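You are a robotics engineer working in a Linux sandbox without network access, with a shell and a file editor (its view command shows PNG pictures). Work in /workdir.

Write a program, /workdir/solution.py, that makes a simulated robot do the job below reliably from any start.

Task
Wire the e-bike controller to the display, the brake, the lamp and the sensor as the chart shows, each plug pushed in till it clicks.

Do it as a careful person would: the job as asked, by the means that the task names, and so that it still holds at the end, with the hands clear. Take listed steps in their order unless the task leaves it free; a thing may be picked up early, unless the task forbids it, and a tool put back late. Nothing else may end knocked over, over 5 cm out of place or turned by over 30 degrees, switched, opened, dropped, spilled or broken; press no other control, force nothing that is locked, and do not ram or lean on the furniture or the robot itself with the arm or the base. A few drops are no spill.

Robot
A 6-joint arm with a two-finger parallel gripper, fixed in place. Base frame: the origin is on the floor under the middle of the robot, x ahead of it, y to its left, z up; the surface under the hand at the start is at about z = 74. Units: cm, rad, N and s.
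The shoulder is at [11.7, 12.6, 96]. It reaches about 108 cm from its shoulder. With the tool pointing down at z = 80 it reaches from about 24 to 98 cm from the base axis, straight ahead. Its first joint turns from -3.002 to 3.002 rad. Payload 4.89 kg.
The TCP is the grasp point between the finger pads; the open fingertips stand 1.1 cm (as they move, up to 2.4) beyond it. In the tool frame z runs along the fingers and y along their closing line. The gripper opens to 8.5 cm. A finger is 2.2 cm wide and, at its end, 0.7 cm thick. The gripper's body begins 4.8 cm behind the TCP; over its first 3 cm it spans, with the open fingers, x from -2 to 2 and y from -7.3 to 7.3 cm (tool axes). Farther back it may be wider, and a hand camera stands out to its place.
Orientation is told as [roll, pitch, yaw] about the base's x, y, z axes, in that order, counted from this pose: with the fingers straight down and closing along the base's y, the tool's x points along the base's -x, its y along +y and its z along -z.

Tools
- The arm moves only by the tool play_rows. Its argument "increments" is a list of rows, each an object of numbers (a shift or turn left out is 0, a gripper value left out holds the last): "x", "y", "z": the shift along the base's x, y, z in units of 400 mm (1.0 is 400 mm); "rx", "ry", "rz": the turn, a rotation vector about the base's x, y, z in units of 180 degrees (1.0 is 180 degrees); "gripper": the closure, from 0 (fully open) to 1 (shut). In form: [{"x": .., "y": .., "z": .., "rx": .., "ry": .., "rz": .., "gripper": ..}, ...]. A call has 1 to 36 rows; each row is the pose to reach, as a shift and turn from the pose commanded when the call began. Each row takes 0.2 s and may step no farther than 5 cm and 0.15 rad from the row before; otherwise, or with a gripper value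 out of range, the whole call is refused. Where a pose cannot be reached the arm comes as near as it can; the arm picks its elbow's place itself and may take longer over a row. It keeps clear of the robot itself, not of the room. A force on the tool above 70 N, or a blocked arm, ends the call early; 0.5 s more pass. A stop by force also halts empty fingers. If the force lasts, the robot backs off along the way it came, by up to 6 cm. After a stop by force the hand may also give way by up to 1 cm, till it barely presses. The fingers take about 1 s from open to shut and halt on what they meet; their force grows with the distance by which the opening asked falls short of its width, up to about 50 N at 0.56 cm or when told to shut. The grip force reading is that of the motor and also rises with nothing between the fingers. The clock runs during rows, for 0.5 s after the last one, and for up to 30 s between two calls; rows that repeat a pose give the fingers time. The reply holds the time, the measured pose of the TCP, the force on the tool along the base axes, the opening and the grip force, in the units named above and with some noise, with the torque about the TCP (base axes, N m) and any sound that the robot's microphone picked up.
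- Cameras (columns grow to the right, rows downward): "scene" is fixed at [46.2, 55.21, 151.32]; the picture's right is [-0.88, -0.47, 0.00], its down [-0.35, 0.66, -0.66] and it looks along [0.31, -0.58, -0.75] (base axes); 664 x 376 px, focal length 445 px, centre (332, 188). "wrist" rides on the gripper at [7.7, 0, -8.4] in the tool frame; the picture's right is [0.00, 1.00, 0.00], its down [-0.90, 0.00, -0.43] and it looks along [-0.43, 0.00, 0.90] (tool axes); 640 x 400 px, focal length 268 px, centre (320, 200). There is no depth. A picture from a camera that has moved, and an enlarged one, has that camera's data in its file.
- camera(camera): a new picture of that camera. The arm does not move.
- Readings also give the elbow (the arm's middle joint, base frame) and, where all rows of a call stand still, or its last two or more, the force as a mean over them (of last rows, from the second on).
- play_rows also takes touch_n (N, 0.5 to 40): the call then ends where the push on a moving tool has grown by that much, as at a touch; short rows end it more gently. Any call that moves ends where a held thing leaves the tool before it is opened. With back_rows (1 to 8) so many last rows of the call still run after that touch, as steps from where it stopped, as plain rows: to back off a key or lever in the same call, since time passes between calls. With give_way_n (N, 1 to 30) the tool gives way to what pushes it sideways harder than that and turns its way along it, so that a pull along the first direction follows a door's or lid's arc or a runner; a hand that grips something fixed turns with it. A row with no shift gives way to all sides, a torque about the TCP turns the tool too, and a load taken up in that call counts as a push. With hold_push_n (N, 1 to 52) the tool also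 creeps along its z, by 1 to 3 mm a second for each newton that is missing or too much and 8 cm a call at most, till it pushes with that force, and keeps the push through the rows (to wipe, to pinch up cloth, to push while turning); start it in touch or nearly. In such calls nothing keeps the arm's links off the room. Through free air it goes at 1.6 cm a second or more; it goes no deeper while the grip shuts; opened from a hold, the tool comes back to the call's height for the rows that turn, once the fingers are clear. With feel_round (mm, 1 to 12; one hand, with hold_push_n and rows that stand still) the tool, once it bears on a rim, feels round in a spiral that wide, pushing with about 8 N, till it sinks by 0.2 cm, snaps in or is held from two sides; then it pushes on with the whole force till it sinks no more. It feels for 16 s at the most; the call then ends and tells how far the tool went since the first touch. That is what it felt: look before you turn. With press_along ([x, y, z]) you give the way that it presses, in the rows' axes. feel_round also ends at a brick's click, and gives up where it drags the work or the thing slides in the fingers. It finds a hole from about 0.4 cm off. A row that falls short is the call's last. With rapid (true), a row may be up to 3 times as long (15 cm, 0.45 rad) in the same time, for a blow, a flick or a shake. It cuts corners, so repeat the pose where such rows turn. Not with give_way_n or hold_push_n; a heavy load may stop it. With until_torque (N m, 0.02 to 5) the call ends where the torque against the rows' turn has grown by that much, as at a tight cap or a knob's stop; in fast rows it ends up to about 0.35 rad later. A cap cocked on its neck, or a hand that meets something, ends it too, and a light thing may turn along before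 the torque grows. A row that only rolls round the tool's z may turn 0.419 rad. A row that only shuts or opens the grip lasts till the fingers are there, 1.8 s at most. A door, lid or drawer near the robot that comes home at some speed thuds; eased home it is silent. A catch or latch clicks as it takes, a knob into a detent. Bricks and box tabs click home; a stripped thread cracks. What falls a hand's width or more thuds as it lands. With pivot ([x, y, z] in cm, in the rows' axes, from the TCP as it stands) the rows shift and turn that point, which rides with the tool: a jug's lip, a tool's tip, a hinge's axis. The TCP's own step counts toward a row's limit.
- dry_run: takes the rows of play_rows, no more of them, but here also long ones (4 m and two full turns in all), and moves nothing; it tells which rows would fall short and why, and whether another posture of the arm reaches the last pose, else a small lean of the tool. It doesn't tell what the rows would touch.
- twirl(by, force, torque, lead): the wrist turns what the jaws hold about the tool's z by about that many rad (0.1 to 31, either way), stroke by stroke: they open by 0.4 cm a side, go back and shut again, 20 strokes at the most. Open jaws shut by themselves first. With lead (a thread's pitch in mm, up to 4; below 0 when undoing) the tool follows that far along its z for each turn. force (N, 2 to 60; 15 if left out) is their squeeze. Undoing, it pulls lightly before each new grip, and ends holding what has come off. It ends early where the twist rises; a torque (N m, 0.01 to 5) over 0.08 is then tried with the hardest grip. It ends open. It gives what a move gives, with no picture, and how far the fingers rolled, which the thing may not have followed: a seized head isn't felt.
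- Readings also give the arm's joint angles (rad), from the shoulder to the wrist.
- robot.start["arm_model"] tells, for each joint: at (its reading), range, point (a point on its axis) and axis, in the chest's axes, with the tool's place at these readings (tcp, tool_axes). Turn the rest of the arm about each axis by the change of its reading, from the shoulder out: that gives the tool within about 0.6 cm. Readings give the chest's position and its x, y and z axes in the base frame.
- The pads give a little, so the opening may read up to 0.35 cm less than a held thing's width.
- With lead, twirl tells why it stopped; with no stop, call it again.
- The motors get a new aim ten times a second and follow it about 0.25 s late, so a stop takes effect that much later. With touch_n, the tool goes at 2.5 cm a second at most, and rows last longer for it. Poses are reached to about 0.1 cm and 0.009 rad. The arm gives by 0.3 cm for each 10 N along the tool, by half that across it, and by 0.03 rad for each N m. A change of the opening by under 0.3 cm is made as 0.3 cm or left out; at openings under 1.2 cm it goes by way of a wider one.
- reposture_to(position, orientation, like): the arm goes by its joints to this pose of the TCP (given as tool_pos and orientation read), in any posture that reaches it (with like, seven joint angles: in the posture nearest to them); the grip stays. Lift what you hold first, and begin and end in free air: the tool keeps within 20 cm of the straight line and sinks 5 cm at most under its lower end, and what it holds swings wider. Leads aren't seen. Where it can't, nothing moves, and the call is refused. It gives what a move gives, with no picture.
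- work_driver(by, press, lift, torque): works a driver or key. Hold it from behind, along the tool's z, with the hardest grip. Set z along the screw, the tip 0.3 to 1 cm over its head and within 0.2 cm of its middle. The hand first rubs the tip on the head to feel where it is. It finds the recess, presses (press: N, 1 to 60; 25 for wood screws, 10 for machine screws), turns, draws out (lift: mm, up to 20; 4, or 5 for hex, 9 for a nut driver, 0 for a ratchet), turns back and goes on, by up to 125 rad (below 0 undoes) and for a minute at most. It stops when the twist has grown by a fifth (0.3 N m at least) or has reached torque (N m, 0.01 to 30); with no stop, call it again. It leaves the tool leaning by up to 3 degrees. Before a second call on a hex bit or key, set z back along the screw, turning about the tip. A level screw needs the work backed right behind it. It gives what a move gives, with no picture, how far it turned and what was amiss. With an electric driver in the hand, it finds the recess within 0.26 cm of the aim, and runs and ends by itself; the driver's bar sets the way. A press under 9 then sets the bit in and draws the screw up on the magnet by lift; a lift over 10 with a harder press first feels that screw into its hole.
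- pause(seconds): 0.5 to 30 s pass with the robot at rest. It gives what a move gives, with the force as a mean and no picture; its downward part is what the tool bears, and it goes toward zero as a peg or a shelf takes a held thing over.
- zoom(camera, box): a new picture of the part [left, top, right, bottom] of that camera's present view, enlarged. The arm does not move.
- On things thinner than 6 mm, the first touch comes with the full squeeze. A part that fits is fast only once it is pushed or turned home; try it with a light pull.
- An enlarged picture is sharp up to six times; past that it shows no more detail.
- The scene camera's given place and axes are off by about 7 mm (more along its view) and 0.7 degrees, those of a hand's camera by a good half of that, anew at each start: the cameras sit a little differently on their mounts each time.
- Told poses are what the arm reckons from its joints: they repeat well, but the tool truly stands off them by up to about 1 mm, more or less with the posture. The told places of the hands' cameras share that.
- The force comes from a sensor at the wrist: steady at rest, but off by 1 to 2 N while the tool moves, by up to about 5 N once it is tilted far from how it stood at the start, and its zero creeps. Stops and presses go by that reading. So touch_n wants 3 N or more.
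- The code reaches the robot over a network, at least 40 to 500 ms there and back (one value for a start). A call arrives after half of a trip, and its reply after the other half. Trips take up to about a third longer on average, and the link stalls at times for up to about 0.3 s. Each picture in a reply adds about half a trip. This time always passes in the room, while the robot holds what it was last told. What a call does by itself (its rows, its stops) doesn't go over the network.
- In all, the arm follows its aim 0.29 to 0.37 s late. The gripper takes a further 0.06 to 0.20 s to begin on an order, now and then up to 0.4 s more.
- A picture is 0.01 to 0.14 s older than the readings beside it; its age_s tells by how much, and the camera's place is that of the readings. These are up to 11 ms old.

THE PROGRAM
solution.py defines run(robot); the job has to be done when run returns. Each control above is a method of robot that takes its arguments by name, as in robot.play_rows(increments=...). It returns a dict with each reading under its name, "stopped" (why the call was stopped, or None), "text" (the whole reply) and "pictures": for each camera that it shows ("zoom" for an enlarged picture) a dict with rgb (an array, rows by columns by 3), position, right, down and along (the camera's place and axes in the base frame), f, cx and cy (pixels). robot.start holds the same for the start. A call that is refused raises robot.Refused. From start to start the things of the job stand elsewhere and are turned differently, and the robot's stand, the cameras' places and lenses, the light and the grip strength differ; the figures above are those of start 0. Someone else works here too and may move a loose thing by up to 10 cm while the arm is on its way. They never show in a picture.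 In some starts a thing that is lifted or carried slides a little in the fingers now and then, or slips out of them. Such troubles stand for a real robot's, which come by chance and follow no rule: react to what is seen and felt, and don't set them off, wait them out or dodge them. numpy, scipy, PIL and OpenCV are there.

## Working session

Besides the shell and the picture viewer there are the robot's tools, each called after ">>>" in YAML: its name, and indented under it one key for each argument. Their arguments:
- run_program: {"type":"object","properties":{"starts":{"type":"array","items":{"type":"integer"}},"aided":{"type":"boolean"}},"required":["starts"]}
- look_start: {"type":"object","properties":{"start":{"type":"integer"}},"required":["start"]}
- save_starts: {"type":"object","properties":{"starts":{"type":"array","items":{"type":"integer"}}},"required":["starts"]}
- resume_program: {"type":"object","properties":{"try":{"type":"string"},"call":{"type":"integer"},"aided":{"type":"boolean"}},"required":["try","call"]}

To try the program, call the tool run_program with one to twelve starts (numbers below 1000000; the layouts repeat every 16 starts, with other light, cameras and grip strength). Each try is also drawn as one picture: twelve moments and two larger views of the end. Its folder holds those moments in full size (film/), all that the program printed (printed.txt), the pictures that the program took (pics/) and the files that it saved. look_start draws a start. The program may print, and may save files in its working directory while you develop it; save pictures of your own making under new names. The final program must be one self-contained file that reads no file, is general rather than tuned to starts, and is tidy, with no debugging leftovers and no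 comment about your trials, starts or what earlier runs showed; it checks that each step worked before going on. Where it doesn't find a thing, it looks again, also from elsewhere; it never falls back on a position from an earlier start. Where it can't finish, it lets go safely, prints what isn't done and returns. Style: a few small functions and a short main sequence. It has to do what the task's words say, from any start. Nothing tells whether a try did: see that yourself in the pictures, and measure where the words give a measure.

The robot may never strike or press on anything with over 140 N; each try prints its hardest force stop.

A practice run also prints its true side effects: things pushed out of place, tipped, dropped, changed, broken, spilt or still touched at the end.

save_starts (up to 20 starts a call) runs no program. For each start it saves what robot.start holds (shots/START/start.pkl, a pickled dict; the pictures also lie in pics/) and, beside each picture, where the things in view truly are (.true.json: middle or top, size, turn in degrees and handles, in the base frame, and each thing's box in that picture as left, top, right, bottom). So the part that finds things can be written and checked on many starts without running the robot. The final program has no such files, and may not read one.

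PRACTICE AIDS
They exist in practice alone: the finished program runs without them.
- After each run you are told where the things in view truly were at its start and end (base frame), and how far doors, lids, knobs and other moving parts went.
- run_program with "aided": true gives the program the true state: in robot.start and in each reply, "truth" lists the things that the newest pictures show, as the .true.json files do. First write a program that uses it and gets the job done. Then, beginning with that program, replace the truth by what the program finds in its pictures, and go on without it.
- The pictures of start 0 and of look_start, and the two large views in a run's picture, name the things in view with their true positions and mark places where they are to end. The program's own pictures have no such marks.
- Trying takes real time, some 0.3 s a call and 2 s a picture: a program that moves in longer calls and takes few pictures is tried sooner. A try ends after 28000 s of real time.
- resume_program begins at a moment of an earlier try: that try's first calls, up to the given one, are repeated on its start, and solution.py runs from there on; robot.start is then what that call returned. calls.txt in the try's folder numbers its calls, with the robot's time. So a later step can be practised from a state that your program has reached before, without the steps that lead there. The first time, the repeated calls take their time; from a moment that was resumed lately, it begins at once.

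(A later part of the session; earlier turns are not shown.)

```bash
cd /workdir && cat core.py
```

```text
from collections import Counter, namedtuple
from functools import cached_property
from itertools import product

import cv2
import numpy as np
from scipy.optimize import least_squares
from scipy.spatial.transform import Rotation

X, Y, Z = np.eye(3)
TABLE = 74.0
SOCKET_HEIGHT, SOCKET_PITCH, RING, HOLE = 2.8, 4.5, 0.95, 0.36
RADIUS, HALF_LENGTH, PIN = 0.65, 1.4, 1.0
COLOURS = {"red": (170, 20, 20), "green": (25, 110, 25), "yellow": (220, 160, 15), "blue": (20, 45, 140)}
TILT = 0.45
FINGERTIP = np.array([0, 0, -2.38])

Pose = namedtuple("Pose", "pos rot")
Grasp = namedtuple("Grasp", "cost tip rot opening square")
Job = namedtuple("Job", "socket plug view")


class Trouble(Exception):
    pass


def turn(yaw=0.0, tilt=0.0, roll=0.0):
    return Rotation.from_euler("xyz", [roll, -tilt, yaw])


def heading(rot):
    return rot.as_euler("xyz")[2]


def place(pose, points):
    return pose.pos + np.asarray(points) @ pose.rot.as_matrix().T


def grid(middle, across, down, half_width, half_height, step):
    u, v = (np.arange(-round(h / step), round(h / step) + 1) * step for h in (half_width, half_height))
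    return middle + u[None, :, None] * across + v[:, None, None] * down


def match(image, template):
    rows, columns = (size // 2 for size in template.shape[:2])
    score = cv2.matchTemplate(image, template.astype(np.float32), cv2.TM_CCOEFF_NORMED)
    return np.pad(score, ((rows, rows), (columns, columns)))


def peak(score):
    return np.unravel_index(score.argmax(), score.shape)


def disc(diameter):
    return cv2.getStructuringElement(cv2.MORPH_ELLIPSE, (int(diameter) | 1,) * 2)


class View:
    def __init__(self, picture, mount_error):
        self.picture, self.rgb = picture, picture["rgb"]
        told = np.column_stack([picture[axis] for axis in ("right", "down", "along")])
        self.eye = picture["position"] + told @ mount_error[:3]
        self.axes = told @ Rotation.from_rotvec(mount_error[3:]).as_matrix()

    def pixel(self, points):
        local = (points - self.eye) @ self.axes
        return local[..., :2] / local[..., 2:] * self.picture["f"] + (self.picture["cx"], self.picture["cy"])

    def scale(self, point):
        return self.picture["f"] / ((point - self.eye) @ self.axes[:, 2])

    def sample(self, image, points):
        uv = np.atleast_2d((self.pixel(points) - 0.5).astype(np.float32).T).T
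        return cv2.remap(np.asarray(image, np.float32), uv[..., 0], uv[..., 1], cv2.INTER_LINEAR)

    def silhouette(self, points):
        mask = np.zeros(self.rgb.shape[:2], np.uint8)
        return cv2.fillConvexPoly(mask, cv2.convexHull(self.pixel(points).astype(np.int32)), 1)

    @cached_property
    def masks(self):
        r, g, b = cv2.split(cv2.GaussianBlur(self.rgb.astype(np.float32), (0, 0), 1.0))
        masks = {"red": r > 2.4 * g + 5, "green": g > 1.25 * np.maximum(r, b) + 3,
                 "yellow": (g > 3.0 * b + 10) & (g > 0.5 * r) & (g < r), "blue": b > 1.3 * np.maximum(r, g) + 3}
        return {colour: mask.astype(np.uint8) for colour, mask in masks.items()}


class Hand:
    def __init__(self, robot):
        self.robot, self.reading, self.mount_error = robot, robot.start, np.zeros(6)

    @property
    def rot(self):
        return Rotation.from_euler("xyz", self.reading["orientation"])

    @property
    def tip(self):
        return self.reading["tool_pos"] + self.rot.apply(FINGERTIP)

    def change(self, tip, rot):
        shift = tip - rot.apply(FINGERTIP) - self.reading["tool_pos"]
        return np.r_[shift / 40, (rot * self.rot.inv()).as_rotvec() / np.pi]

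    def reaches(self, tip, rot):
        reply = self.robot.dry_run(increments=[dict(zip(AXES, self.change(tip, rot)))])
        if "every row" not in reply["text"]: note("dry", reply["text"][:300].replace("\n", "|"))  # DEV
        return "every row is in reach" in reply["text"]

    def move(self, tip, rot=None, opening=None, step=4.0, rest=1, **options):
        change = self.change(tip, self.rot if rot is None else rot)
        count = int(max(40 * np.linalg.norm(change[:3]) / step, np.pi * np.linalg.norm(change[3:]) / 0.12)) + 1
        grip = {} if opening is None else {"gripper": 1 - opening / 8.5}
        rows = [dict(zip(AXES, min(row / count, 1) * change), **grip) for row in range(1, count + rest + 1)]
        self.reading = self.robot.play_rows(increments=rows, **options)
        return not self.reading["stopped"]

    def grip(self, opening):
        self.move(self.tip, opening=opening, rest=2)

    def look(self, point, width):
        start = self.robot.start
        camera = View(start["pictures"]["wrist"], self.mount_error)
        home = Pose(np.array(start["tool_pos"]), Rotation.from_euler("xyz", start["orientation"]))
        point = place(home, self.rot.inv().apply(point - self.reading["tool_pos"]))
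        size = np.array(camera.rgb.shape[1::-1])
        half = size * np.clip(width * camera.scale(point) / size[0], 1 / 6, 1) / 2
        middle = np.clip(camera.pixel(point), half, size - half)
        box = [int(edge) for edge in (*(middle - half), *(middle + half))]
        return View(self.robot.zoom(camera="wrist", box=box)["pictures"]["zoom"], self.mount_error)

    def look_from(self, point, rot, distance, width):
        self.move(point + distance * rot.apply(Z), rot)
        return self.look(point, width)


AXES = ("x", "y", "z", "rx", "ry", "rz")


def ring_row(middle):
    return middle + np.outer([1.5, 0.5, -0.5, -1.5], SOCKET_PITCH * Y)


def find_controller(hand):
    face = grid(np.zeros(3), Y, X, 8.2, 1.0, 0.2)
    template = np.full(face.shape, (30.0, 22, 15))
    for ring, colour in zip(ring_row(np.zeros(3)), COLOURS.values()):
        template[np.linalg.norm(face - ring, axis=-1) < RING] = 0.55 * np.array(colour)
    for x, y in ((63, 0), (56, 22), (56, -22), (46, 0)):
        hand.move(np.array([x, y, TABLE + 26]), turn(tilt=0.5), opening=8.5)
        points = grid(np.array([x + 24, y, TABLE + SOCKET_HEIGHT]), Y, X, 45, 28, 0.2)
        view = hand.look(points.mean(axis=(0, 1)), 200)
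        score = match(np.sqrt(view.sample(view.rgb, points)), cv2.blur(np.sqrt(template), (3, 3)))
        note("controller", points[peak(score)], score.max())  # DEV
        if score.max() > 0.6:
            return points[peak(score)]
    raise Trouble("the controller was not found")


def find_ring(view, guess, across, upward, step=0.02):
    margin = RING + 0.25
    points = grid(guess, Y, -Z, across + margin, upward + margin, step)
    patch = np.sqrt(view.sample(view.rgb, points))
    contrast = np.linalg.norm(patch - np.percentile(patch, 35, axis=(0, 1)), axis=-1).astype(np.float32)
    radius = np.linalg.norm(grid(np.zeros(3), Y, Z, margin, margin, step), axis=-1)
    score = match(contrast, np.clip(np.minimum(RING - radius, radius - HOLE) / 0.1 + 0.5, 0, 1))
    return points[peak(score)] if score.max() > 0.65 else None


def calibrate(hand, middle):
    sightings = []
    for rot, distance in ((turn(0, 0.5), 18), (turn(0.6, 0.5), 10), (turn(0, 0.1), 10), (turn(-0.6, 0.5), 10),
                          (turn(0, 0.7, 0.4), 10), (turn(0, 0.7, -0.4), 10), (turn(0, 0.45), 8)):
        view = hand.look_from(middle, rot, distance, 22)
        for index, guess in enumerate(ring_row(middle)):
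            ring = find_ring(view, guess, 1.3, 1.0)
            if ring is not None:
                sightings.append((view.picture, index, view.pixel(ring)))

    def misfit(unknown):
        rings = ring_row(unknown[6:])
        return np.concatenate([(View(picture, unknown[:6]).pixel(rings[index]) - pixel) / picture["f"] * 1000
                               for picture, index, pixel in sightings])

    fit = least_squares(misfit, np.r_[np.zeros(6), middle], loss="soft_l1", x_scale="jac")
    hand.mount_error = fit.x[:6]
    note("CAL", len(sightings), fit.x[:3], fit.x[3:6] * 1000, fit.x[6:], np.abs(fit.fun).mean(), np.abs(fit.fun).max())  # DEV
    return fit.x[6:]


def find_devices(hand, middle):
    found = []
    for offset in (31, 19, -19, -31):
        guess = middle + offset * Y
        view = hand.look_from(guess, turn(0, TILT), 12, 16)
        found.append(find_ring(view, guess, 5, 0.4, 0.04))
        note("device", found[-1] - middle)  # DEV
        found[-1][2] = middle[2]
    return found


BODY = np.array([(x, 0.67 * np.cos(a), 0.67 * np.sin(a))
                 for x in (0.08 - HALF_LENGTH, HALF_LENGTH) for a in np.arange(8) * np.pi / 4])
DIRECTIONS = np.array([(np.cos(a), np.sin(a)) for a in np.linspace(0, 2 * np.pi, 72, endpoint=False)]).T


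def spot_plugs(view, colour, points, sockets):
    mask = view.masks[colour].copy()
    for socket in sockets:
        mask[view.silhouette(grid(socket, Y, Z, 1.1, 1.1, 1.1).reshape(-1, 3)) > 0] = 0
    plan = view.sample(mask, points) * (points[..., 0] < sockets[0][0] + 3)
    dark = (view.sample(view.rgb, points).max(axis=-1) < 50) * (1 - plan)
    kernel = grid(np.zeros(3), Y, X, 3.6, 3.6, points[1, 0, 0] - points[0, 0, 0])

    def likeness(yaw):
        along, across, _ = np.moveaxis(kernel @ turn(yaw).as_matrix(), -1, 0)

        def share(image, back, front, inner, outer):
            zone = (back < along) & (along < front) & (inner <= abs(across)) & (abs(across) < outer)
            return cv2.filter2D(image, -1, zone / zone.sum())

        body = share(plan, -1.2, 1.2, 0, 0.55)
        return (body > 0.65) * (body - share(plan, -1.3, 1.3, 0.9, 1.3) + 0.5 * share(dark, -2.3, -1.7, 0, 0.3)
                                + 0.5 * share(plan, -3.5, -2.7, 0, 0.3) - 0.5 * share(plan, 2.0, 3.0, 0, 0.5))

    yaws = np.radians(np.arange(-180, 180, 7.5))
    scores = np.array([likeness(yaw) for yaw in yaws])
    plugs = []
    while scores.max() > 0.95:
        index, *at = peak(scores)
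        plugs.append(Pose(points[tuple(at)], turn(yaws[index])))
        note("  spot", colour, plugs[-1].pos, np.degrees(yaws[index]), scores.max(), truth(colour, plugs[-1].pos))  # DEV
        scores[:, np.linalg.norm(points - plugs[-1].pos, axis=-1) < 1.8] = 0
    return plugs


def refine(view, colour, plug):
    mask, scale = view.masks[colour], view.scale(plug.pos)
    _, labels = cv2.connectedComponents(cv2.morphologyEx(mask, cv2.MORPH_OPEN, disc(0.65 * scale)))
    touched = labels[view.silhouette(place(plug, 0.7 * BODY)) > 0]
    blob = cv2.dilate(np.isin(labels, touched[touched > 0]).astype(np.uint8), disc(0.4 * scale)) & mask
    if not blob.any():
        return None
    ends = view.pixel(place(plug, [-X, X]))
    directions = DIRECTIONS[:, (ends[1] - ends[0]) @ DIRECTIONS > -0.35 * np.linalg.norm(ends[1] - ends[0])]
    seen = ((cv2.findNonZero(blob)[:, 0] + 0.5) @ directions).max(axis=0)

    def moved(change):
        return Pose(plug.pos + [*change[:2], 0], plug.rot * turn(change[2]))

    def misfit(change):
        return ((view.pixel(place(moved(change), BODY)) @ directions).max(axis=0) - seen) / scale

    fit = least_squares(misfit, np.zeros(3), loss="soft_l1", f_scale=0.03)
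    note("  refine", moved(fit.x).pos, np.degrees(heading(moved(fit.x).rot)), np.abs(fit.fun).mean(), truth(colour, plug.pos))  # DEV
    return moved(fit.x) if np.abs(fit.fun).mean() < 0.2 else None


def is_seated(view, colour, socket):
    body = grid(socket + [-1.9, 0, 0.3], Y, X, 0.3, 0.6, 0.1)
    boot = grid(socket + [-3.35, 0, 0.3], Y, X, 0.1, 0.1, 0.1)
    shares = [view.sample(view.masks[colour], points).mean() for points in (body, boot)]
    note("  seated?", colour, socket[1], shares)  # DEV
    return shares[0] > 0.6 and shares[1] < 0.4


def survey(hand, middle, sockets, clicked, attempt):
    jobs, views = [], {}
    back, outward, width = ((0, 0, 56), (5, 8, 90), (-3, -9, 90))[attempt % 3]
    floor = middle[2] - SOCKET_HEIGHT
    for side in sorted((-1, 1), key=lambda side: -side * (hand.tip[1] - middle[1])):
        colours = [colour for colour, pair in sockets.items() if (pair[1][1] - middle[1]) * side > 0]
        if all((colour, end) in clicked for colour in colours for end in (0, 1)) and len(clicked) < 8:
            continue
        centre = np.array([middle[0] - 13, middle[1] + 16 * side, floor + RADIUS])
        hand.move(centre + [-back, outward * side, 23], turn(), opening=8.5)
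        view = hand.look(centre, width)
        for colour in colours:
            pair = sockets[colour]
            clicked -= {(colour, end) for end in (0, 1) if not is_seated(view, colour, pair[end])}
            plugs = spot_plugs(view, colour, grid(centre, Y, X, 38, 18, 0.15), pair)
            plugs = [plug for plug in plugs if not any(
                np.linalg.norm(view.pixel(plug.pos) - view.pixel(pair[end] - HALF_LENGTH * X)) < 1.2 * view.scale(plug.pos)
                for end in (0, 1) if (colour, end) in clicked)]
            ends = [end for end in (0, 1) if (colour, end) not in clicked]
            plugs = sorted(plugs[:len(ends)], key=lambda plug: side * plug.pos[1])
            if len(plugs) == 1:
                ends = [min(ends, key=lambda end: abs(pair[end][1] - plugs[0].pos[1]))]
            jobs += [Job((colour, end), plug, view) for end, plug in zip(ends, plugs)]
    return jobs


def hand_corners(opening):
    finger = opening / 2 + 0.8
    sections = [(-1.1, 1.1, finger, 0), (-1.1, 1.1, finger + 0.6, 1.5), (-2, 2, finger + 1.6, 4.5), (-2, 2, 6.6, 7),
                (-10.5, -5, 2.5, 8)]
    return np.array([(x, side * y, z) for back, front, y, z in sections for x in (back, front) for side in (-1, 1)])


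def grasps(view, plug, middle):
    floor = middle[2] - SOCKET_HEIGHT
    own = cv2.dilate(view.silhouette(place(plug, BODY)), disc(0.4 * view.scale(plug.pos)))
    clutter = (np.max(list(view.masks.values()), axis=0) & (1 - own)).astype(np.float32)
    options = []
    for back, skew, (tilt, flip) in product((0, -0.5, 0.5, 1.0, 1.6), (0, -0.25, 0.25, -0.5, 0.5),
                                            ((TILT, 0), (0, 0), (0, np.pi))):
        level = plug.rot * turn(skew + flip)
        rot, opening = level * turn(0, tilt), 2.3 + 3.4 * abs(skew)
        tip = place(plug, -back * X)
        tip[2] = floor + 0.13 + 1.1 * np.sin(tilt)
        corners = place(Pose(tip, rot), hand_corners(opening))
        if (corners[:, 0] > middle[0] + np.where(corners[:, 2] < floor + 7.3, -0.25, 1.0)).any():
            continue
        finger = grid((0.65 + opening / 4 + 0.15) * Y - 0.2 * X, Y, X, opening / 4 + 0.15, 1.4, 0.1)
        finger[..., 2] = floor + 0.4 - tip[2]
        overlap = sum(view.sample(clutter, place(Pose(tip, level), finger * (1, side, 1))).sum() for side in (-1, 1))
        square = back == 0 and tilt == TILT
        cost = 0.01 * overlap + 0.4 * (not square) + 0.2 * abs(back) + 0.5 * abs(skew) + 0.1 * flip + 0.1 * (tilt == 0)
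        options.append(Grasp(cost, tip, rot, opening, square))
    return sorted(options, key=lambda grasp: grasp.cost)


def first_reachable(hand, options):
    return next((grasp for grasp in options[:25] if hand.reaches(grasp.tip, grasp.rot)), None)


def covers(socket, plugs):
    return any(socket[0] - plug.pos[0] < 12 and abs(socket[1] - plug.pos[1]) < 2.6 for plug in plugs)


def pick_up(hand, job, options, middle):
    colour = job.socket[0]
    grasp = first_reachable(hand, options)
    if grasp is None:
        return None
    hand.move(grasp.tip + 12 * Z, grasp.rot, opening=grasp.opening)
    hand.move(grasp.tip + 7 * Z, grasp.rot)
    view = hand.look(job.plug.pos, 11)
    plug = refine(view, colour, job.plug)
    grasp = plug and first_reachable(hand, grasps(view, plug, middle))
    if grasp is None:
        return None
    note("  grasp", grasp.cost, plug.rot.inv().apply(grasp.tip - plug.pos), (plug.rot.inv() * grasp.rot).as_euler("xyz"), grasp.opening)  # DEV
    hand.move(grasp.tip + 4 * Z, grasp.rot, opening=grasp.opening, rest=2)
    free = hand.move(grasp.tip, grasp.rot, step=0.4, touch_n=5)
    hand.grip(0)
    note("  closed", free, hand.tip - grasp.tip, hand.reading["opening"], hand.reading["gripper_force"], hand.reading["wrist_force"])  # DEV
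    if hand.reading["opening"] < 0.3:
        return None
    held = hand.rot.inv().apply(place(plug, np.zeros(3)) - hand.tip) * (1, 0, 1)
    return grasp._replace(square=grasp.square and abs(hand.reading["opening"] - 1.28) < 0.12), held


MARKS = np.array([(-2.38, 0, 0.2), (-1.35, 0, 0.45), (1.42, 0, 0.65)])


def marks_in_hand(hand, colour, held):
    plug = Pose(hand.tip + hand.rot.apply(held), hand.rot * turn(0, -TILT))
    view = hand.look(plug.pos, 7)
    strip = place(plug, grid(0.5 * Z, Y, X, 0.15, 4.5, 0.02))
    edges = np.diff((view.sample(view.masks[colour], strip).mean(axis=1) > 0.5).astype(int))
    note("  marks", colour, [(round(i * 0.02 - 4.5, 2), int(edges[i])) for i in np.flatnonzero(edges)], "at", plug.pos, np.degrees(plug.rot.as_euler("xyz")), truth(colour, plug.pos), hand.reading["opening"])  # DEV


def carry(hand, tip, rot, middle):
    height = middle[2] + 2.8
    here = hand.tip
    hand.move(np.array([min(here[0], middle[0] - 4), here[1], height]), step=2)
    hand.move(np.array([*tip[:2], height]), rot, step=2.5)
    return hand.move(tip, rot, step=1, touch_n=8) and hand.reading["opening"] > 0.3


def plug_in(hand, colour, socket, held, middle):
    rot = turn(0, TILT)
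    seat = socket - HALF_LENGTH * X - rot.apply(held)
    marks_in_hand(hand, colour, held)
    carry(hand, seat - 4.8 * X + 0.05 * Z, rot, middle)
    marks_in_hand(hand, colour, held)
    if hand.reading["opening"] < 1:
        return False
    for aside, rise, nod in ((0, 0.05, 0), (0, 0.2, 0), (0, -0.12, 0), (0, 0.05, 0.06), (0, 0.05, -0.06)):
        hand.move(seat + [-1.7, aside, rise - 2.4 * nod], turn(0, TILT + nod), step=1)
        hand.move(hand.tip + 2.9 * X, step=0.15, touch_n=30)
        note("  push", (aside, rise, nod), hand.reading.get("heard"), hand.tip - seat, (hand.reading["stopped"] or "")[:25], hand.reading["opening"])  # DEV
        if "snap" in hand.reading.get("heard", ""):
            return True
    hand.move(seat - 3 * X, rot, step=1)
    return False


def free_spot(job, socket, middle):
    points = grid(socket + [-10.5, 0, RADIUS - SOCKET_HEIGHT], Y, X, 12, 9, 0.25)
    others = np.max([mask for colour, mask in job.view.masks.items() if colour != job.socket[0]], axis=0)
    offset = points - socket
    cost = 30 * cv2.blur(job.view.sample(others, points), (19, 31)) + 0.05 * abs(offset[..., 1]) + 0.02 * abs(offset[..., 0] + 9)
    cost += 0.5 * (np.linalg.norm(points - job.plug.pos, axis=-1) < 2)
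    cost[(abs(offset[..., 0] + 10.5) > 4) | (abs(offset[..., 1]) > 8)] = np.inf
    return points[peak(-cost)]


def lay_down(hand, grasp, spot, middle):
    carry(hand, np.array([*spot[:2], grasp.tip[2] + 0.05]), turn(-heading(grasp.rot)) * grasp.rot, middle)


def let_go(hand):
    if hand.reading["opening"] < 2:
        hand.grip(2.4)
    hand.move(hand.tip + 3 * hand.rot.apply(Z), step=1.5)
    hand.move(np.array([*hand.tip[:2], max(hand.tip[2], TABLE + 16)]))


def wire(hand, middle, sockets, clicked):
    tried, idle = Counter(), 0
    for _ in range(30):
        jobs = survey(hand, middle, sockets, clicked, idle)
        if len(clicked) == 8:
            return
        if not jobs:
            idle += 1
            continue
        idle = 0
        options = {job.socket: grasps(job.view, job.plug, middle) for job in jobs}
        blocked = {job.socket: covers(sockets[job.socket[0]][job.socket[1]], [o.plug for o in jobs if o is not job]) for job in jobs}
        def burden(job):
            colour, end = job.socket
            return (min([g.cost for g in options[job.socket]], default=9) + 1.0 * blocked[job.socket] + 0.3 * tried[job.socket]
                    + 0.005 * abs(sockets[colour][1][1] - middle[1]) + 0.02 * end)
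        note("JOBS", [(j.socket, round(burden(j), 2), blocked[j.socket]) for j in jobs])  # DEV
        job = min(jobs, key=burden)
        colour, end = job.socket
        tried[job.socket] += 1
        note("DO", job.socket, hand.reading["clock"])  # DEV
        taken = pick_up(hand, job, options[job.socket], middle)
        if taken:
            grasp, held = taken
            ready = grasp.square and (not blocked[job.socket] or tried[job.socket] > 1)
            if ready and plug_in(hand, colour, sockets[colour][end], held, middle):
                clicked.add(job.socket)
            else:
                note("  LAY")  # DEV
                lay_down(hand, grasp, free_spot(job, sockets[colour][end], middle), middle)
        let_go(hand)


def run(robot):
    robot = Spy(robot)  # DEV
    hand = Hand(robot)
    middle = calibrate(hand, find_controller(hand))
    display, brake, lamp, sensor = find_devices(hand, middle)
    sockets = dict(zip(COLOURS, zip(ring_row(middle), (brake, display, sensor, lamp))))
    clicked = set()
    hand.move(hand.tip + [-5, 0, 8])
    wire(hand, middle, sockets, clicked)
    print(len(clicked), "plugs clicked")
```

```bash
cd /workdir && cat devtail.py && cat dev.py && ls runs
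```

```text
# ---- development hooks ----
_LOG = []
_SPY = []
def _fmt(x):
    if isinstance(x, np.ndarray): return '[' + ' '.join('%.2f' % v for v in x.ravel()) + ']'
    if isinstance(x, (float, np.floating)): return '%.2f' % x
    if isinstance(x, (list, tuple)): return '(' + ' '.join(_fmt(v) for v in x) + ')'
    return str(x)
def note(*a):
    with open('log.txt', 'a') as f: f.write(('%3d ' % _SPY[0].n if _SPY else '') + ' '.join(_fmt(x) for x in a) + '\n')
def truth(c, pos):
    T = [t for t in (_SPY[0].last.get('truth', []) if _SPY else []) if t['name'] == c + ' plug']
    if not T: return ''
    t = min(T, key=lambda t: np.linalg.norm(np.array(t['centre']) - pos))
    return 'TRUE', np.array(t['centre']) - pos, int((t['yaw'] + 270) % 360 - 180), t['tilt']
class Spy:
    def __init__(s, r): s.r = r; s.start = r.start; s.Refused = r.Refused; s.last = r.start; s.n = 0; _SPY.append(s)
    def __getattr__(s, n):
        f = getattr(s.r, n)
        def g(**k):
            s.n += 1
            x = f(**k)
            if x.get('truth'): s.last = x
            if n == 'play_rows' and (x.get('heard') or x.get('stopped')) and k.get('touch_n', 0) < 20:
                note('    EVENT', x.get('heard'), (x.get('stopped') or '')[:110], x['tool_pos'], x['wrist_force'])
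            return x
        return g
import json,numpy as np,cv2
from PIL import Image
def load(f):
    f=f.replace('.png','')
    d=json.load(open(f+'.json'));d={k:(np.array(v,float) if isinstance(v,list) else v) for k,v in d.items()}
    d['rgb']=np.array(Image.open(f+'.png').convert('RGB'));return d
def ray(p,u,v):
    d=p['along']+p['right']*(u-p['cx'])/p['f']+p['down']*(v-p['cy'])/p['f'];return d/np.linalg.norm(d)
def proj(p,X):
    d=np.asarray(X,float)-p['position'];z=d@p['along']
    return np.stack([p['cx']+p['f']*(d@p['right'])/z,p['cy']+p['f']*(d@p['down'])/z],-1)
def tri(obs):
    A=np.zeros((3,3));b=np.zeros(3)
    for p,u,v in obs:
        d=ray(p,u,v);M=np.eye(3)-np.outer(d,d);A+=M;b+=M@p['position']
    X=np.linalg.solve(A,b);return X.round(2),[(proj(p,X)-[u,v]).round(1) for p,u,v in obs]
def hit(p,u,v,ax,val):
    d=ray(p,u,v);return p['position']+d*(val-p['position'][ax])/d[ax]
def warp(p,o,a,b,w,h,res):
    U,V=np.meshgrid((np.arange(int(w/res))+.5)*res,(np.arange(int(h/res))+.5)*res)
    X=np.array(o)+U[...,None]*np.array(a)+V[...,None]*np.array(b)
    q=proj(p,X).astype(np.float32)-.5
    return cv2.remap(p['rgb'],q[...,0],q[...,1],cv2.INTER_CUBIC)
002_start0
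003_start0
004_start0
005_start1
005_start2
005_start3
005_start4
005_start5
005_start6
005_start7
005_start8
006_start0
006_start12
006_start6
007_start0
008_start10
008_start12
008_start15
008_start2
008_start5
008_start7
```

```bash
cd /workdir && cut -c1-230 runs/008_start2/log.txt | grep -v "seated?" | grep -v " spot " | head -150
```

```text
  2 controller [81.00 -3.40 76.80] 0.87
 16 CAL 28 [0.52 0.21 -0.12] [-4.29 1.59 -7.50] [81.53 -3.00 76.82] 0.31 0.93
 18 device [0.00 31.52 0.00]
 20 device [0.00 19.00 -0.04]
 22 device [0.00 -19.00 0.00]
 24 device [0.00 -31.48 0.04]
 29 JOBS (((yellow 0) 0.16 False) ((yellow 1) 0.18 False) ((blue 0) 0.10 False) ((blue 1) 0.12 False) ((red 0) 0.10 False) ((red 1) 0.12 False) ((green 0) 0.16 False) ((green 1) 1.18 True))
 29 DO (blue 0) 41.40
 33   refine [79.09 -10.67 74.67] -29.87 0.03 (TRUE [-0.23 0.05 -0.07] -30 90)
 34   grasp 0.00 [0.00 0.00 -0.04] [0.00 -0.45 -0.00] 2.30
 37   closed True [-0.02 0.05 0.06] 1.29 47.50 (-0.70 0.80 0.00)
 38   marks blue ((-4.06 1) (-2.80 -1) (-1.36 1) (1.76 -1)) at [79.11 -10.64 74.67] [0.36 0.11 -29.85] (TRUE [-0.01 -0.06 -0.07] -30 90) 1.29
 42   marks blue ((-4.10 1) (-2.86 -1) (-1.16 1) (1.70 -1) (2.68 1) (3.82 -1)) at [75.35 -9.78 76.83] [-0.21 -0.23 -0.10] (TRUE [-0.05 -0.02 -0.03] -1 90) 1.29
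 44   push (0 0.05 0) snap [-0.08 0.00 -0.02] stopped in row 20: the fo 1.29
 51 JOBS (((yellow 0) 0.16 False) ((yellow 1) 0.20 False) ((blue 1) 0.12 False) ((red 0) 0.10 False) ((red 1) 0.12 False) ((green 0) 0.16 False) ((green 1) 1.18 True))
 51 DO (red 0) 83.80
 55   refine [77.50 7.40 74.67] 4.29 0.03 (TRUE [-0.33 0.10 -0.07] 5 90)
 56   grasp 0.00 [0.00 0.00 -0.04] [0.00 -0.45 0.00] 2.30
 59   closed True [0.07 -0.02 0.02] 1.29 47.70 (-0.40 0.70 -0.80)
 60   marks red ((-4.06 1) (-2.78 -1) (-1.40 1) (-0.88 -1) (-0.82 1) (-0.80 -1) (-0.78 1) (-0.76 -1) (-0.60 1) (-0.54 -1) (-0.42 1) (-0.20 -1) (-0.12 1) (1.68 -1)) at [77.50 7.38 74.67] [0.00 0.00 4.70] (TRUE [0.00 0.02 -0.07] 5 9
 64   marks red ((-4.08 1) (-2.80 -1) (-1.42 1) (-0.94 -1) (0.14 1) (1.70 -1) (2.60 1) (3.80 -1)) at [75.35 3.83 76.86] [0.10 -0.11 -0.12] (TRUE [0.05 -0.03 -0.06] 0 90) 1.29
 66   push (0 0.05 0) snap [-0.12 0.01 -0.01] stopped in row 20: the fo 1.29
 73 JOBS (((red 1) 0.12 False) ((green 0) 0.16 False) ((green 1) 0.18 False) ((yellow 0) 0.16 False) ((yellow 1) 0.18 False) ((blue 1) 0.12 False))
 73 DO (red 1) 124.90
 77   refine [74.97 25.57 74.67] 15.97 0.02 (TRUE [-0.28 -0.00 0.03] 16 90)
 78   grasp 0.00 [0.00 0.00 -0.04] [-0.00 -0.45 0.00] 2.30
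 81   closed True [-0.02 -0.01 0.02] 1.29 47.80 (0.10 0.70 -0.60)
 82   marks red ((-4.10 1) (-2.78 -1) (-1.40 1) (1.72 -1)) at [74.97 25.57 74.67] [0.00 0.00 16.27] (TRUE [0.03 0.03 -0.07] 17 90) 1.29
 86   marks red ((-4.08 1) (-2.76 -1) (-1.38 1) (1.78 -1)) at [75.25 16.01 76.81] [0.00 0.00 0.00] (TRUE [0.05 -0.01 -0.01] 0 90) 1.29
 88   push (0 0.05 0) snap [-0.14 0.03 -0.03] stopped in row 19: the fo 1.29
 95 JOBS (((green 0) 0.16 False) ((green 1) 0.18 False) ((yellow 0) 0.16 False) ((yellow 1) 0.20 False) ((blue 1) 0.12 False))
 95 DO (blue 1) 167.20
 99   refine [69.07 -29.47 74.67] -22.10 0.03 (TRUE [-0.18 -0.00 0.03] -21 90)
100   grasp 0.00 [0.00 0.00 -0.04] [0.00 -0.45 0.00] 2.30
103   closed True [0.01 0.02 0.01] 1.29 48.00 (-0.90 0.10 0.10)
104   marks blue ((-4.10 1) (-2.80 -1) (-1.02 1) (-0.80 -1) (-0.74 1) (1.70 -1)) at [69.08 -29.45 74.67] [0.00 0.17 -22.17] (TRUE [0.02 -0.05 -0.07] -22 90) 1.29
108   marks blue ((-4.08 1) (-2.78 -1) (-1.12 1) (1.82 -1)) at [75.36 -21.97 76.86] [0.00 -0.17 0.00] (TRUE [0.04 -0.03 -0.06] 0 91) 1.29
110   push (0 0.05 0) snap [-0.15 -0.01 0.01] stopped in row 20: the fo 1.29
117 JOBS (((yellow 0) 0.16 False) ((yellow 1) 0.19 False) ((green 0) 0.16 False) ((green 1) 0.18 False))
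117 DO (yellow 0) 207.70
121   refine [69.31 -6.13 74.67] -1.51 0.03 (TRUE [-0.18 -0.10 -0.07] -2 90)
122   grasp 0.00 [0.00 0.00 -0.04] [-0.00 -0.45 0.00] 2.30
125   closed True [-0.01 0.03 0.07] 1.29 47.90 (-0.40 1.10 -0.10)
126   marks yellow ((-4.10 1) (-2.80 -1) (0.54 1) (1.70 -1)) at [69.31 -6.09 74.67] [0.10 -0.52 -1.44] (TRUE [0.09 -0.01 -0.07] -2 90) 1.29
130   marks yellow ((-4.10 1) (-2.80 -1) (-1.08 1) (-1.04 -1) (0.52 1) (1.74 -1) (2.60 1) (3.74 -1)) at [75.31 -5.24 76.90] [0.21 -0.11 -0.01] (TRUE [0.09 -0.06 0.00] 0 90) 1.29
132   push (0 0.05 0) snap [-0.17 -0.02 -0.03] stopped in row 20: the fo 1.29
139 JOBS (((yellow 1) 0.18 False) ((green 0) 0.16 False) ((green 1) 0.18 False))
139 DO (green 0) 247.20
143   refine [73.17 -1.72 74.67] 8.34 0.04 (TRUE [-0.13 -0.10 -0.07] 9 90)
144   grasp 0.00 [0.00 0.00 -0.04] [0.00 -0.45 0.00] 2.30
147   closed True [-0.05 -0.01 0.02] 1.29 47.40 (-0.20 1.10 0.00)
148   marks green ((-4.10 1) (-2.80 -1) (-1.06 1) (1.72 -1)) at [73.17 -1.72 74.67] [0.15 -0.11 8.27] (TRUE [0.03 0.02 -0.07] 9 90) 1.29
152   marks green ((-4.08 1) (-2.78 -1) (-1.24 1) (1.82 -1) (2.84 1) (4.00 -1)) at [75.27 -0.83 76.82] [-0.15 0.17 0.21] (TRUE [0.03 0.03 -0.02] 0 90) 1.29
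154   push (0 0.05 0) snap [-0.13 0.01 -0.04] stopped in row 20: the fo 1.29
161 JOBS (((green 1) 0.18 False) ((yellow 1) 0.18 False))
161 DO (yellow 1) 285.80
165   refine [68.25 -37.35 74.67] -15.31 0.02 (TRUE [-0.33 -0.10 0.03] -16 90)
166   grasp 0.00 [0.00 0.00 -0.04] [0.00 -0.45 0.00] 2.30
169   closed True [-0.00 0.02 -0.00] 1.29 47.60 (-0.80 1.20 0.30)
170   marks yellow ((-4.18 1) (-2.88 -1) (0.72 1) (1.64 -1)) at [68.25 -37.33 74.67] [0.21 -0.23 -14.85] (TRUE [0.05 -0.07 -0.07] -16 90) 1.29
174   marks yellow ((-4.18 1) (-2.90 -1) (0.58 1) (1.62 -1)) at [75.30 -34.50 76.81] [0.10 -0.00 -0.24] (TRUE [-0.00 0.00 -0.01] -1 90) 1.29
176   push (0 0.05 0) snap [-0.13 -0.04 -0.03] stopped in row 20: the fo 1.29
181 JOBS (((green 1) 0.18 False))
181 DO (green 1) 320.10
185   refine [68.18 29.14 74.67] 10.67 0.03 (TRUE [-0.18 -0.15 0.03] 9 90)
186   grasp 0.00 [0.00 0.00 -0.04] [-0.00 -0.45 0.00] 2.30
189   closed True [0.01 0.03 0.01] 1.29 47.80 (-0.10 1.40 -0.60)
190   marks green ((-4.06 1) (-2.78 -1) (-1.28 1) (1.74 -1)) at [68.18 29.17 74.67] [-0.05 0.06 10.86] (TRUE [0.02 0.03 -0.07] 11 90) 1.29
194   marks green ((-4.04 1) (-2.76 -1) (-1.30 1) (1.84 -1)) at [75.31 28.60 76.83] [0.21 -0.06 -0.19] (TRUE [0.09 -0.00 -0.03] 0 90) 1.29
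196   push (0 0.05 0) None [-0.53 -0.01 -0.07] stopped in row 17: the fo 1.29
198   push (0 0.20 0) None [-0.51 0.02 0.13] stopped in row 17: the fo 1.29
200   push (0 -0.12 0) None [-0.87 -0.01 0.09] stopped in row 14: the fo 1.29
202   push (0 0.05 0.06) None [-0.54 -0.01 -0.26] stopped in row 17: the fo 1.29
204   push (0 0.05 -0.06) None [-0.46 0.01 0.16] stopped in row 17: the fo 1.29
205   LAY
213 JOBS (((green 1) 0.48 False))
213 DO (green 1) 380.60
217   refine [72.36 28.53 74.67] -1.13 0.04 (TRUE [-0.18 -0.10 -0.07] -2 90)
218   grasp 0.00 [0.00 0.00 -0.04] [0.00 -0.45 0.00] 2.30
221   closed True [0.02 0.02 0.01] 1.29 47.70 (-0.10 1.10 -0.50)
222   marks green ((-4.14 1) (-2.82 -1) (-1.24 1) (1.68 -1)) at [72.36 28.55 74.67] [0.10 -0.23 -1.33] (TRUE [0.04 -0.05 -0.07] -2 90) 1.29
226   marks green ((-4.08 1) (-2.76 -1) (-1.30 1) (1.80 -1)) at [75.23 28.56 76.88] [-0.00 -0.11 0.11] (TRUE [0.07 -0.06 0.02] 0 90) 1.29
228   push (0 0.05 0) None [-0.54 0.03 -0.21] stopped in row 17: the fo 1.29
230   push (0 0.20 0) None [-0.54 0.00 0.29] stopped in row 17: the fo 1.29
232   push (0 -0.12 0) None [-1.08 0.02 -0.20] stopped in row 13: the fo 1.29
234   push (0 0.05 0.06) None [-0.52 0.02 -0.18] stopped in row 16: the fo 1.29
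236   push (0 0.05 -0.06) None [-0.48 0.01 0.13] stopped in row 17: the fo 1.29
237   LAY
245 JOBS (((green 1) 0.78 False))
245 DO (green 1) 440.70
249   refine [70.40 28.53 74.67] 0.26 0.04 (TRUE [-0.13 0.05 -0.07] 0 90)
250   grasp 0.00 [0.00 0.00 -0.04] [0.00 -0.45 -0.00] 2.30
253   closed True [0.03 -0.00 -0.03] 1.29 47.90 (0.00 1.50 -0.20)
254   marks green ((-4.12 1) (-2.78 -1) (-1.26 1) (1.72 -1)) at [70.40 28.52 74.67] [0.26 -0.00 0.24] (TRUE [0.10 -0.02 -0.07] 0 90) 1.29
258   marks green ((-4.12 1) (-2.76 -1) (-1.32 1) (1.78 -1)) at [75.34 28.52 76.83] [0.26 -0.11 -0.28] (TRUE [0.06 -0.02 -0.03] -1 90) 1.29
260   push (0 0.05 0) None [-0.52 0.01 -0.18] stopped in row 17: the fo 1.29
262   push (0 0.20 0) None [-0.40 0.01 -0.13] stopped in row 18: the fo 1.29
264   push (0 -0.12 0) None [-0.99 0.04 0.17] stopped in row 14: the fo 1.29
266   push (0 0.05 0.06) None [-0.68 0.01 -0.08] stopped in row 13: the fo 1.29
268   push (0 0.05 -0.06) None [-0.57 0.00 0.21] stopped in row 18: the fo 1.29
269   LAY
277 JOBS (((green 1) 1.08 False))
277 DO (green 1) 500.60
281   refine [72.73 28.50 74.67] -0.40 0.04 (TRUE [-0.08 0.05 -0.07] -1 90)
282   grasp 0.00 [0.00 0.00 -0.04] [-0.00 -0.45 0.00] 2.30
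285   closed True [-0.03 -0.02 0.01] 1.29 47.80 (-0.30 0.90 -0.10)
286   marks green ((-4.10 1) (-2.78 -1) (-1.06 1) (1.74 -1)) at [72.73 28.48 74.67] [0.00 0.00 -0.69] (TRUE [0.07 -0.08 -0.07] -1 90) 1.29
290   marks green ((-4.14 1) (-2.82 -1) (-1.38 1) (1.74 -1)) at [75.31 28.50 76.87] [0.00 0.00 0.29] (TRUE [0.09 0.00 -0.07] 0 90) 1.29
292   push (0 0.05 0) None [-0.54 0.03 -0.14] stopped in row 17: the fo 1.29
294   push (0 0.20 0) None [-0.54 -0.00 0.29] stopped in row 17: the fo 1.29
296   push (0 -0.12 0) None [-1.10 0.07 -0.17] stopped in row 13: the fo 1.29
298   push (0 0.05 0.06) None [-0.50 0.00 -0.16] stopped in row 16: the fo 1.29
300   push (0 0.05 -0.06) None [-0.45 0.03 0.15] stopped in row 17: the fo 1.29
301   LAY
309 JOBS (((green 1) 1.38 False))
309 DO (green 1) 560.60
313   refine [70.69 28.53 74.67] 0.02 0.03 (TRUE [-0.23 0.05 -0.07] -1 90)
314   grasp 0.00 [0.00 0.00 -0.04] [0.00 -0.45 0.00] 2.30
317   closed True [0.01 -0.04 -0.01] 1.29 48.00 (0.00 1.00 -0.40)
318   marks green ((-4.10 1) (-2.80 -1) (-1.32 1) (1.68 -1)) at [70.69 28.49 74.67] [0.21 -0.34 0.04] (TRUE [0.01 0.01 -0.07] 0 90) 1.29
322   marks green ((-4.12 1) (-2.80 -1) (-1.32 1) (1.72 -1)) at [75.35 28.48 76.86] [0.10 -0.34 -0.06] (TRUE [0.05 0.02 -0.06] 0 90) 1.29
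324   push (0 0.05 0) None [-0.50 0.01 -0.20] stopped in row 17: the fo 1.29
326   push (0 0.20 0) None [-0.55 0.02 0.25] stopped in row 17: the fo 1.29
328   push (0 -0.12 0) None [-0.89 0.03 0.13] stopped in row 14: the fo 1.29
330   push (0 0.05 0.06) None [-0.49 0.00 -0.22] stopped in row 16: the fo 1.29
332   push (0 0.05 -0.06) None [-0.45 -0.01 0.09] stopped in row 17: the fo 1.29
333   LAY
341 JOBS (((green 1) 1.68 False))
341 DO (green 1) 621.40
345   refine [72.89 28.53 74.67] -0.74 0.04 (TRUE [-0.13 -0.10 -0.07] -2 90)
346   grasp 0.00 [0.00 0.00 -0.04] [0.00 -0.45 0.00] 2.30
349   closed True [0.05 -0.00 0.09] 1.29 48.10 (-0.10 0.80 2.00)
350   marks green ((-4.06 1) (-2.82 -1) (-1.38 1) (1.68 -1)) at [72.89 28.52 74.67] [-0.26 -0.00 -0.93] (TRUE [0.01 -0.02 -0.07] -2 90) 1.29
354   marks green ((-4.00 1) (-2.76 -1) (-1.32 1) (1.84 -1)) at [75.25 28.56 76.81] [0.10 0.11 0.16] (TRUE [0.05 -0.06 -0.01] -1 90) 1.29
356   push (0 0.05 0) None [-0.48 0.01 -0.13] stopped in row 17: the fo 1.29
358   push (0 0.20 0) None [-0.46 0.02 0.23] stopped in row 17: the fo 1.29
360   push (0 -0.12 0) None [-1.01 0.01 -0.22] stopped in row 14: the fo 1.29
362   push (0 0.05 0.06) None [-0.44 -0.00 -0.25] stopped in row 17: the fo 1.29
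364   push (0 0.05 -0.06) None [-0.42 0.05 0.22] stopped in row 18: the fo 1.29
365   LAY
373 JOBS (((green 1) 1.98 False))
373 DO (green 1) 682.60
377   refine [70.79 28.57 74.67] 0.35 0.04 (TRUE [-0.18 -0.00 -0.07] -1 90)
378   grasp 0.00 [0.00 0.00 -0.04] [-0.00 -0.45 0.00] 2.30
381   closed True [0.03 0.07 0.03] 1.29 48.00 (0.30 1.20 -0.10)
382   marks green ((-4.10 1) (-2.76 -1) (-1.10 1) (1.74 -1)) at [70.79 28.64 74.67] [0.00 -0.06 0.00] (TRUE [0.11 -0.04 -0.07] -1 90) 1.29
386   marks green ((-4.14 1) (-2.82 -1) (-1.36 1) (1.74 -1)) at [75.34 28.48 76.92] [0.00 -0.06 0.00] (TRUE [0.06 -0.08 -0.02] 0 90) 1.29
388   push (0 0.05 0) None [-0.53 0.03 -0.21] stopped in row 17: the fo 1.29
390   push (0 0.20 0) None [-0.44 0.02 0.19] stopped in row 17: the fo 1.29
392   push (0 -0.12 0) None [-1.00 0.02 -0.24] stopped in row 14: the fo 1.29
```

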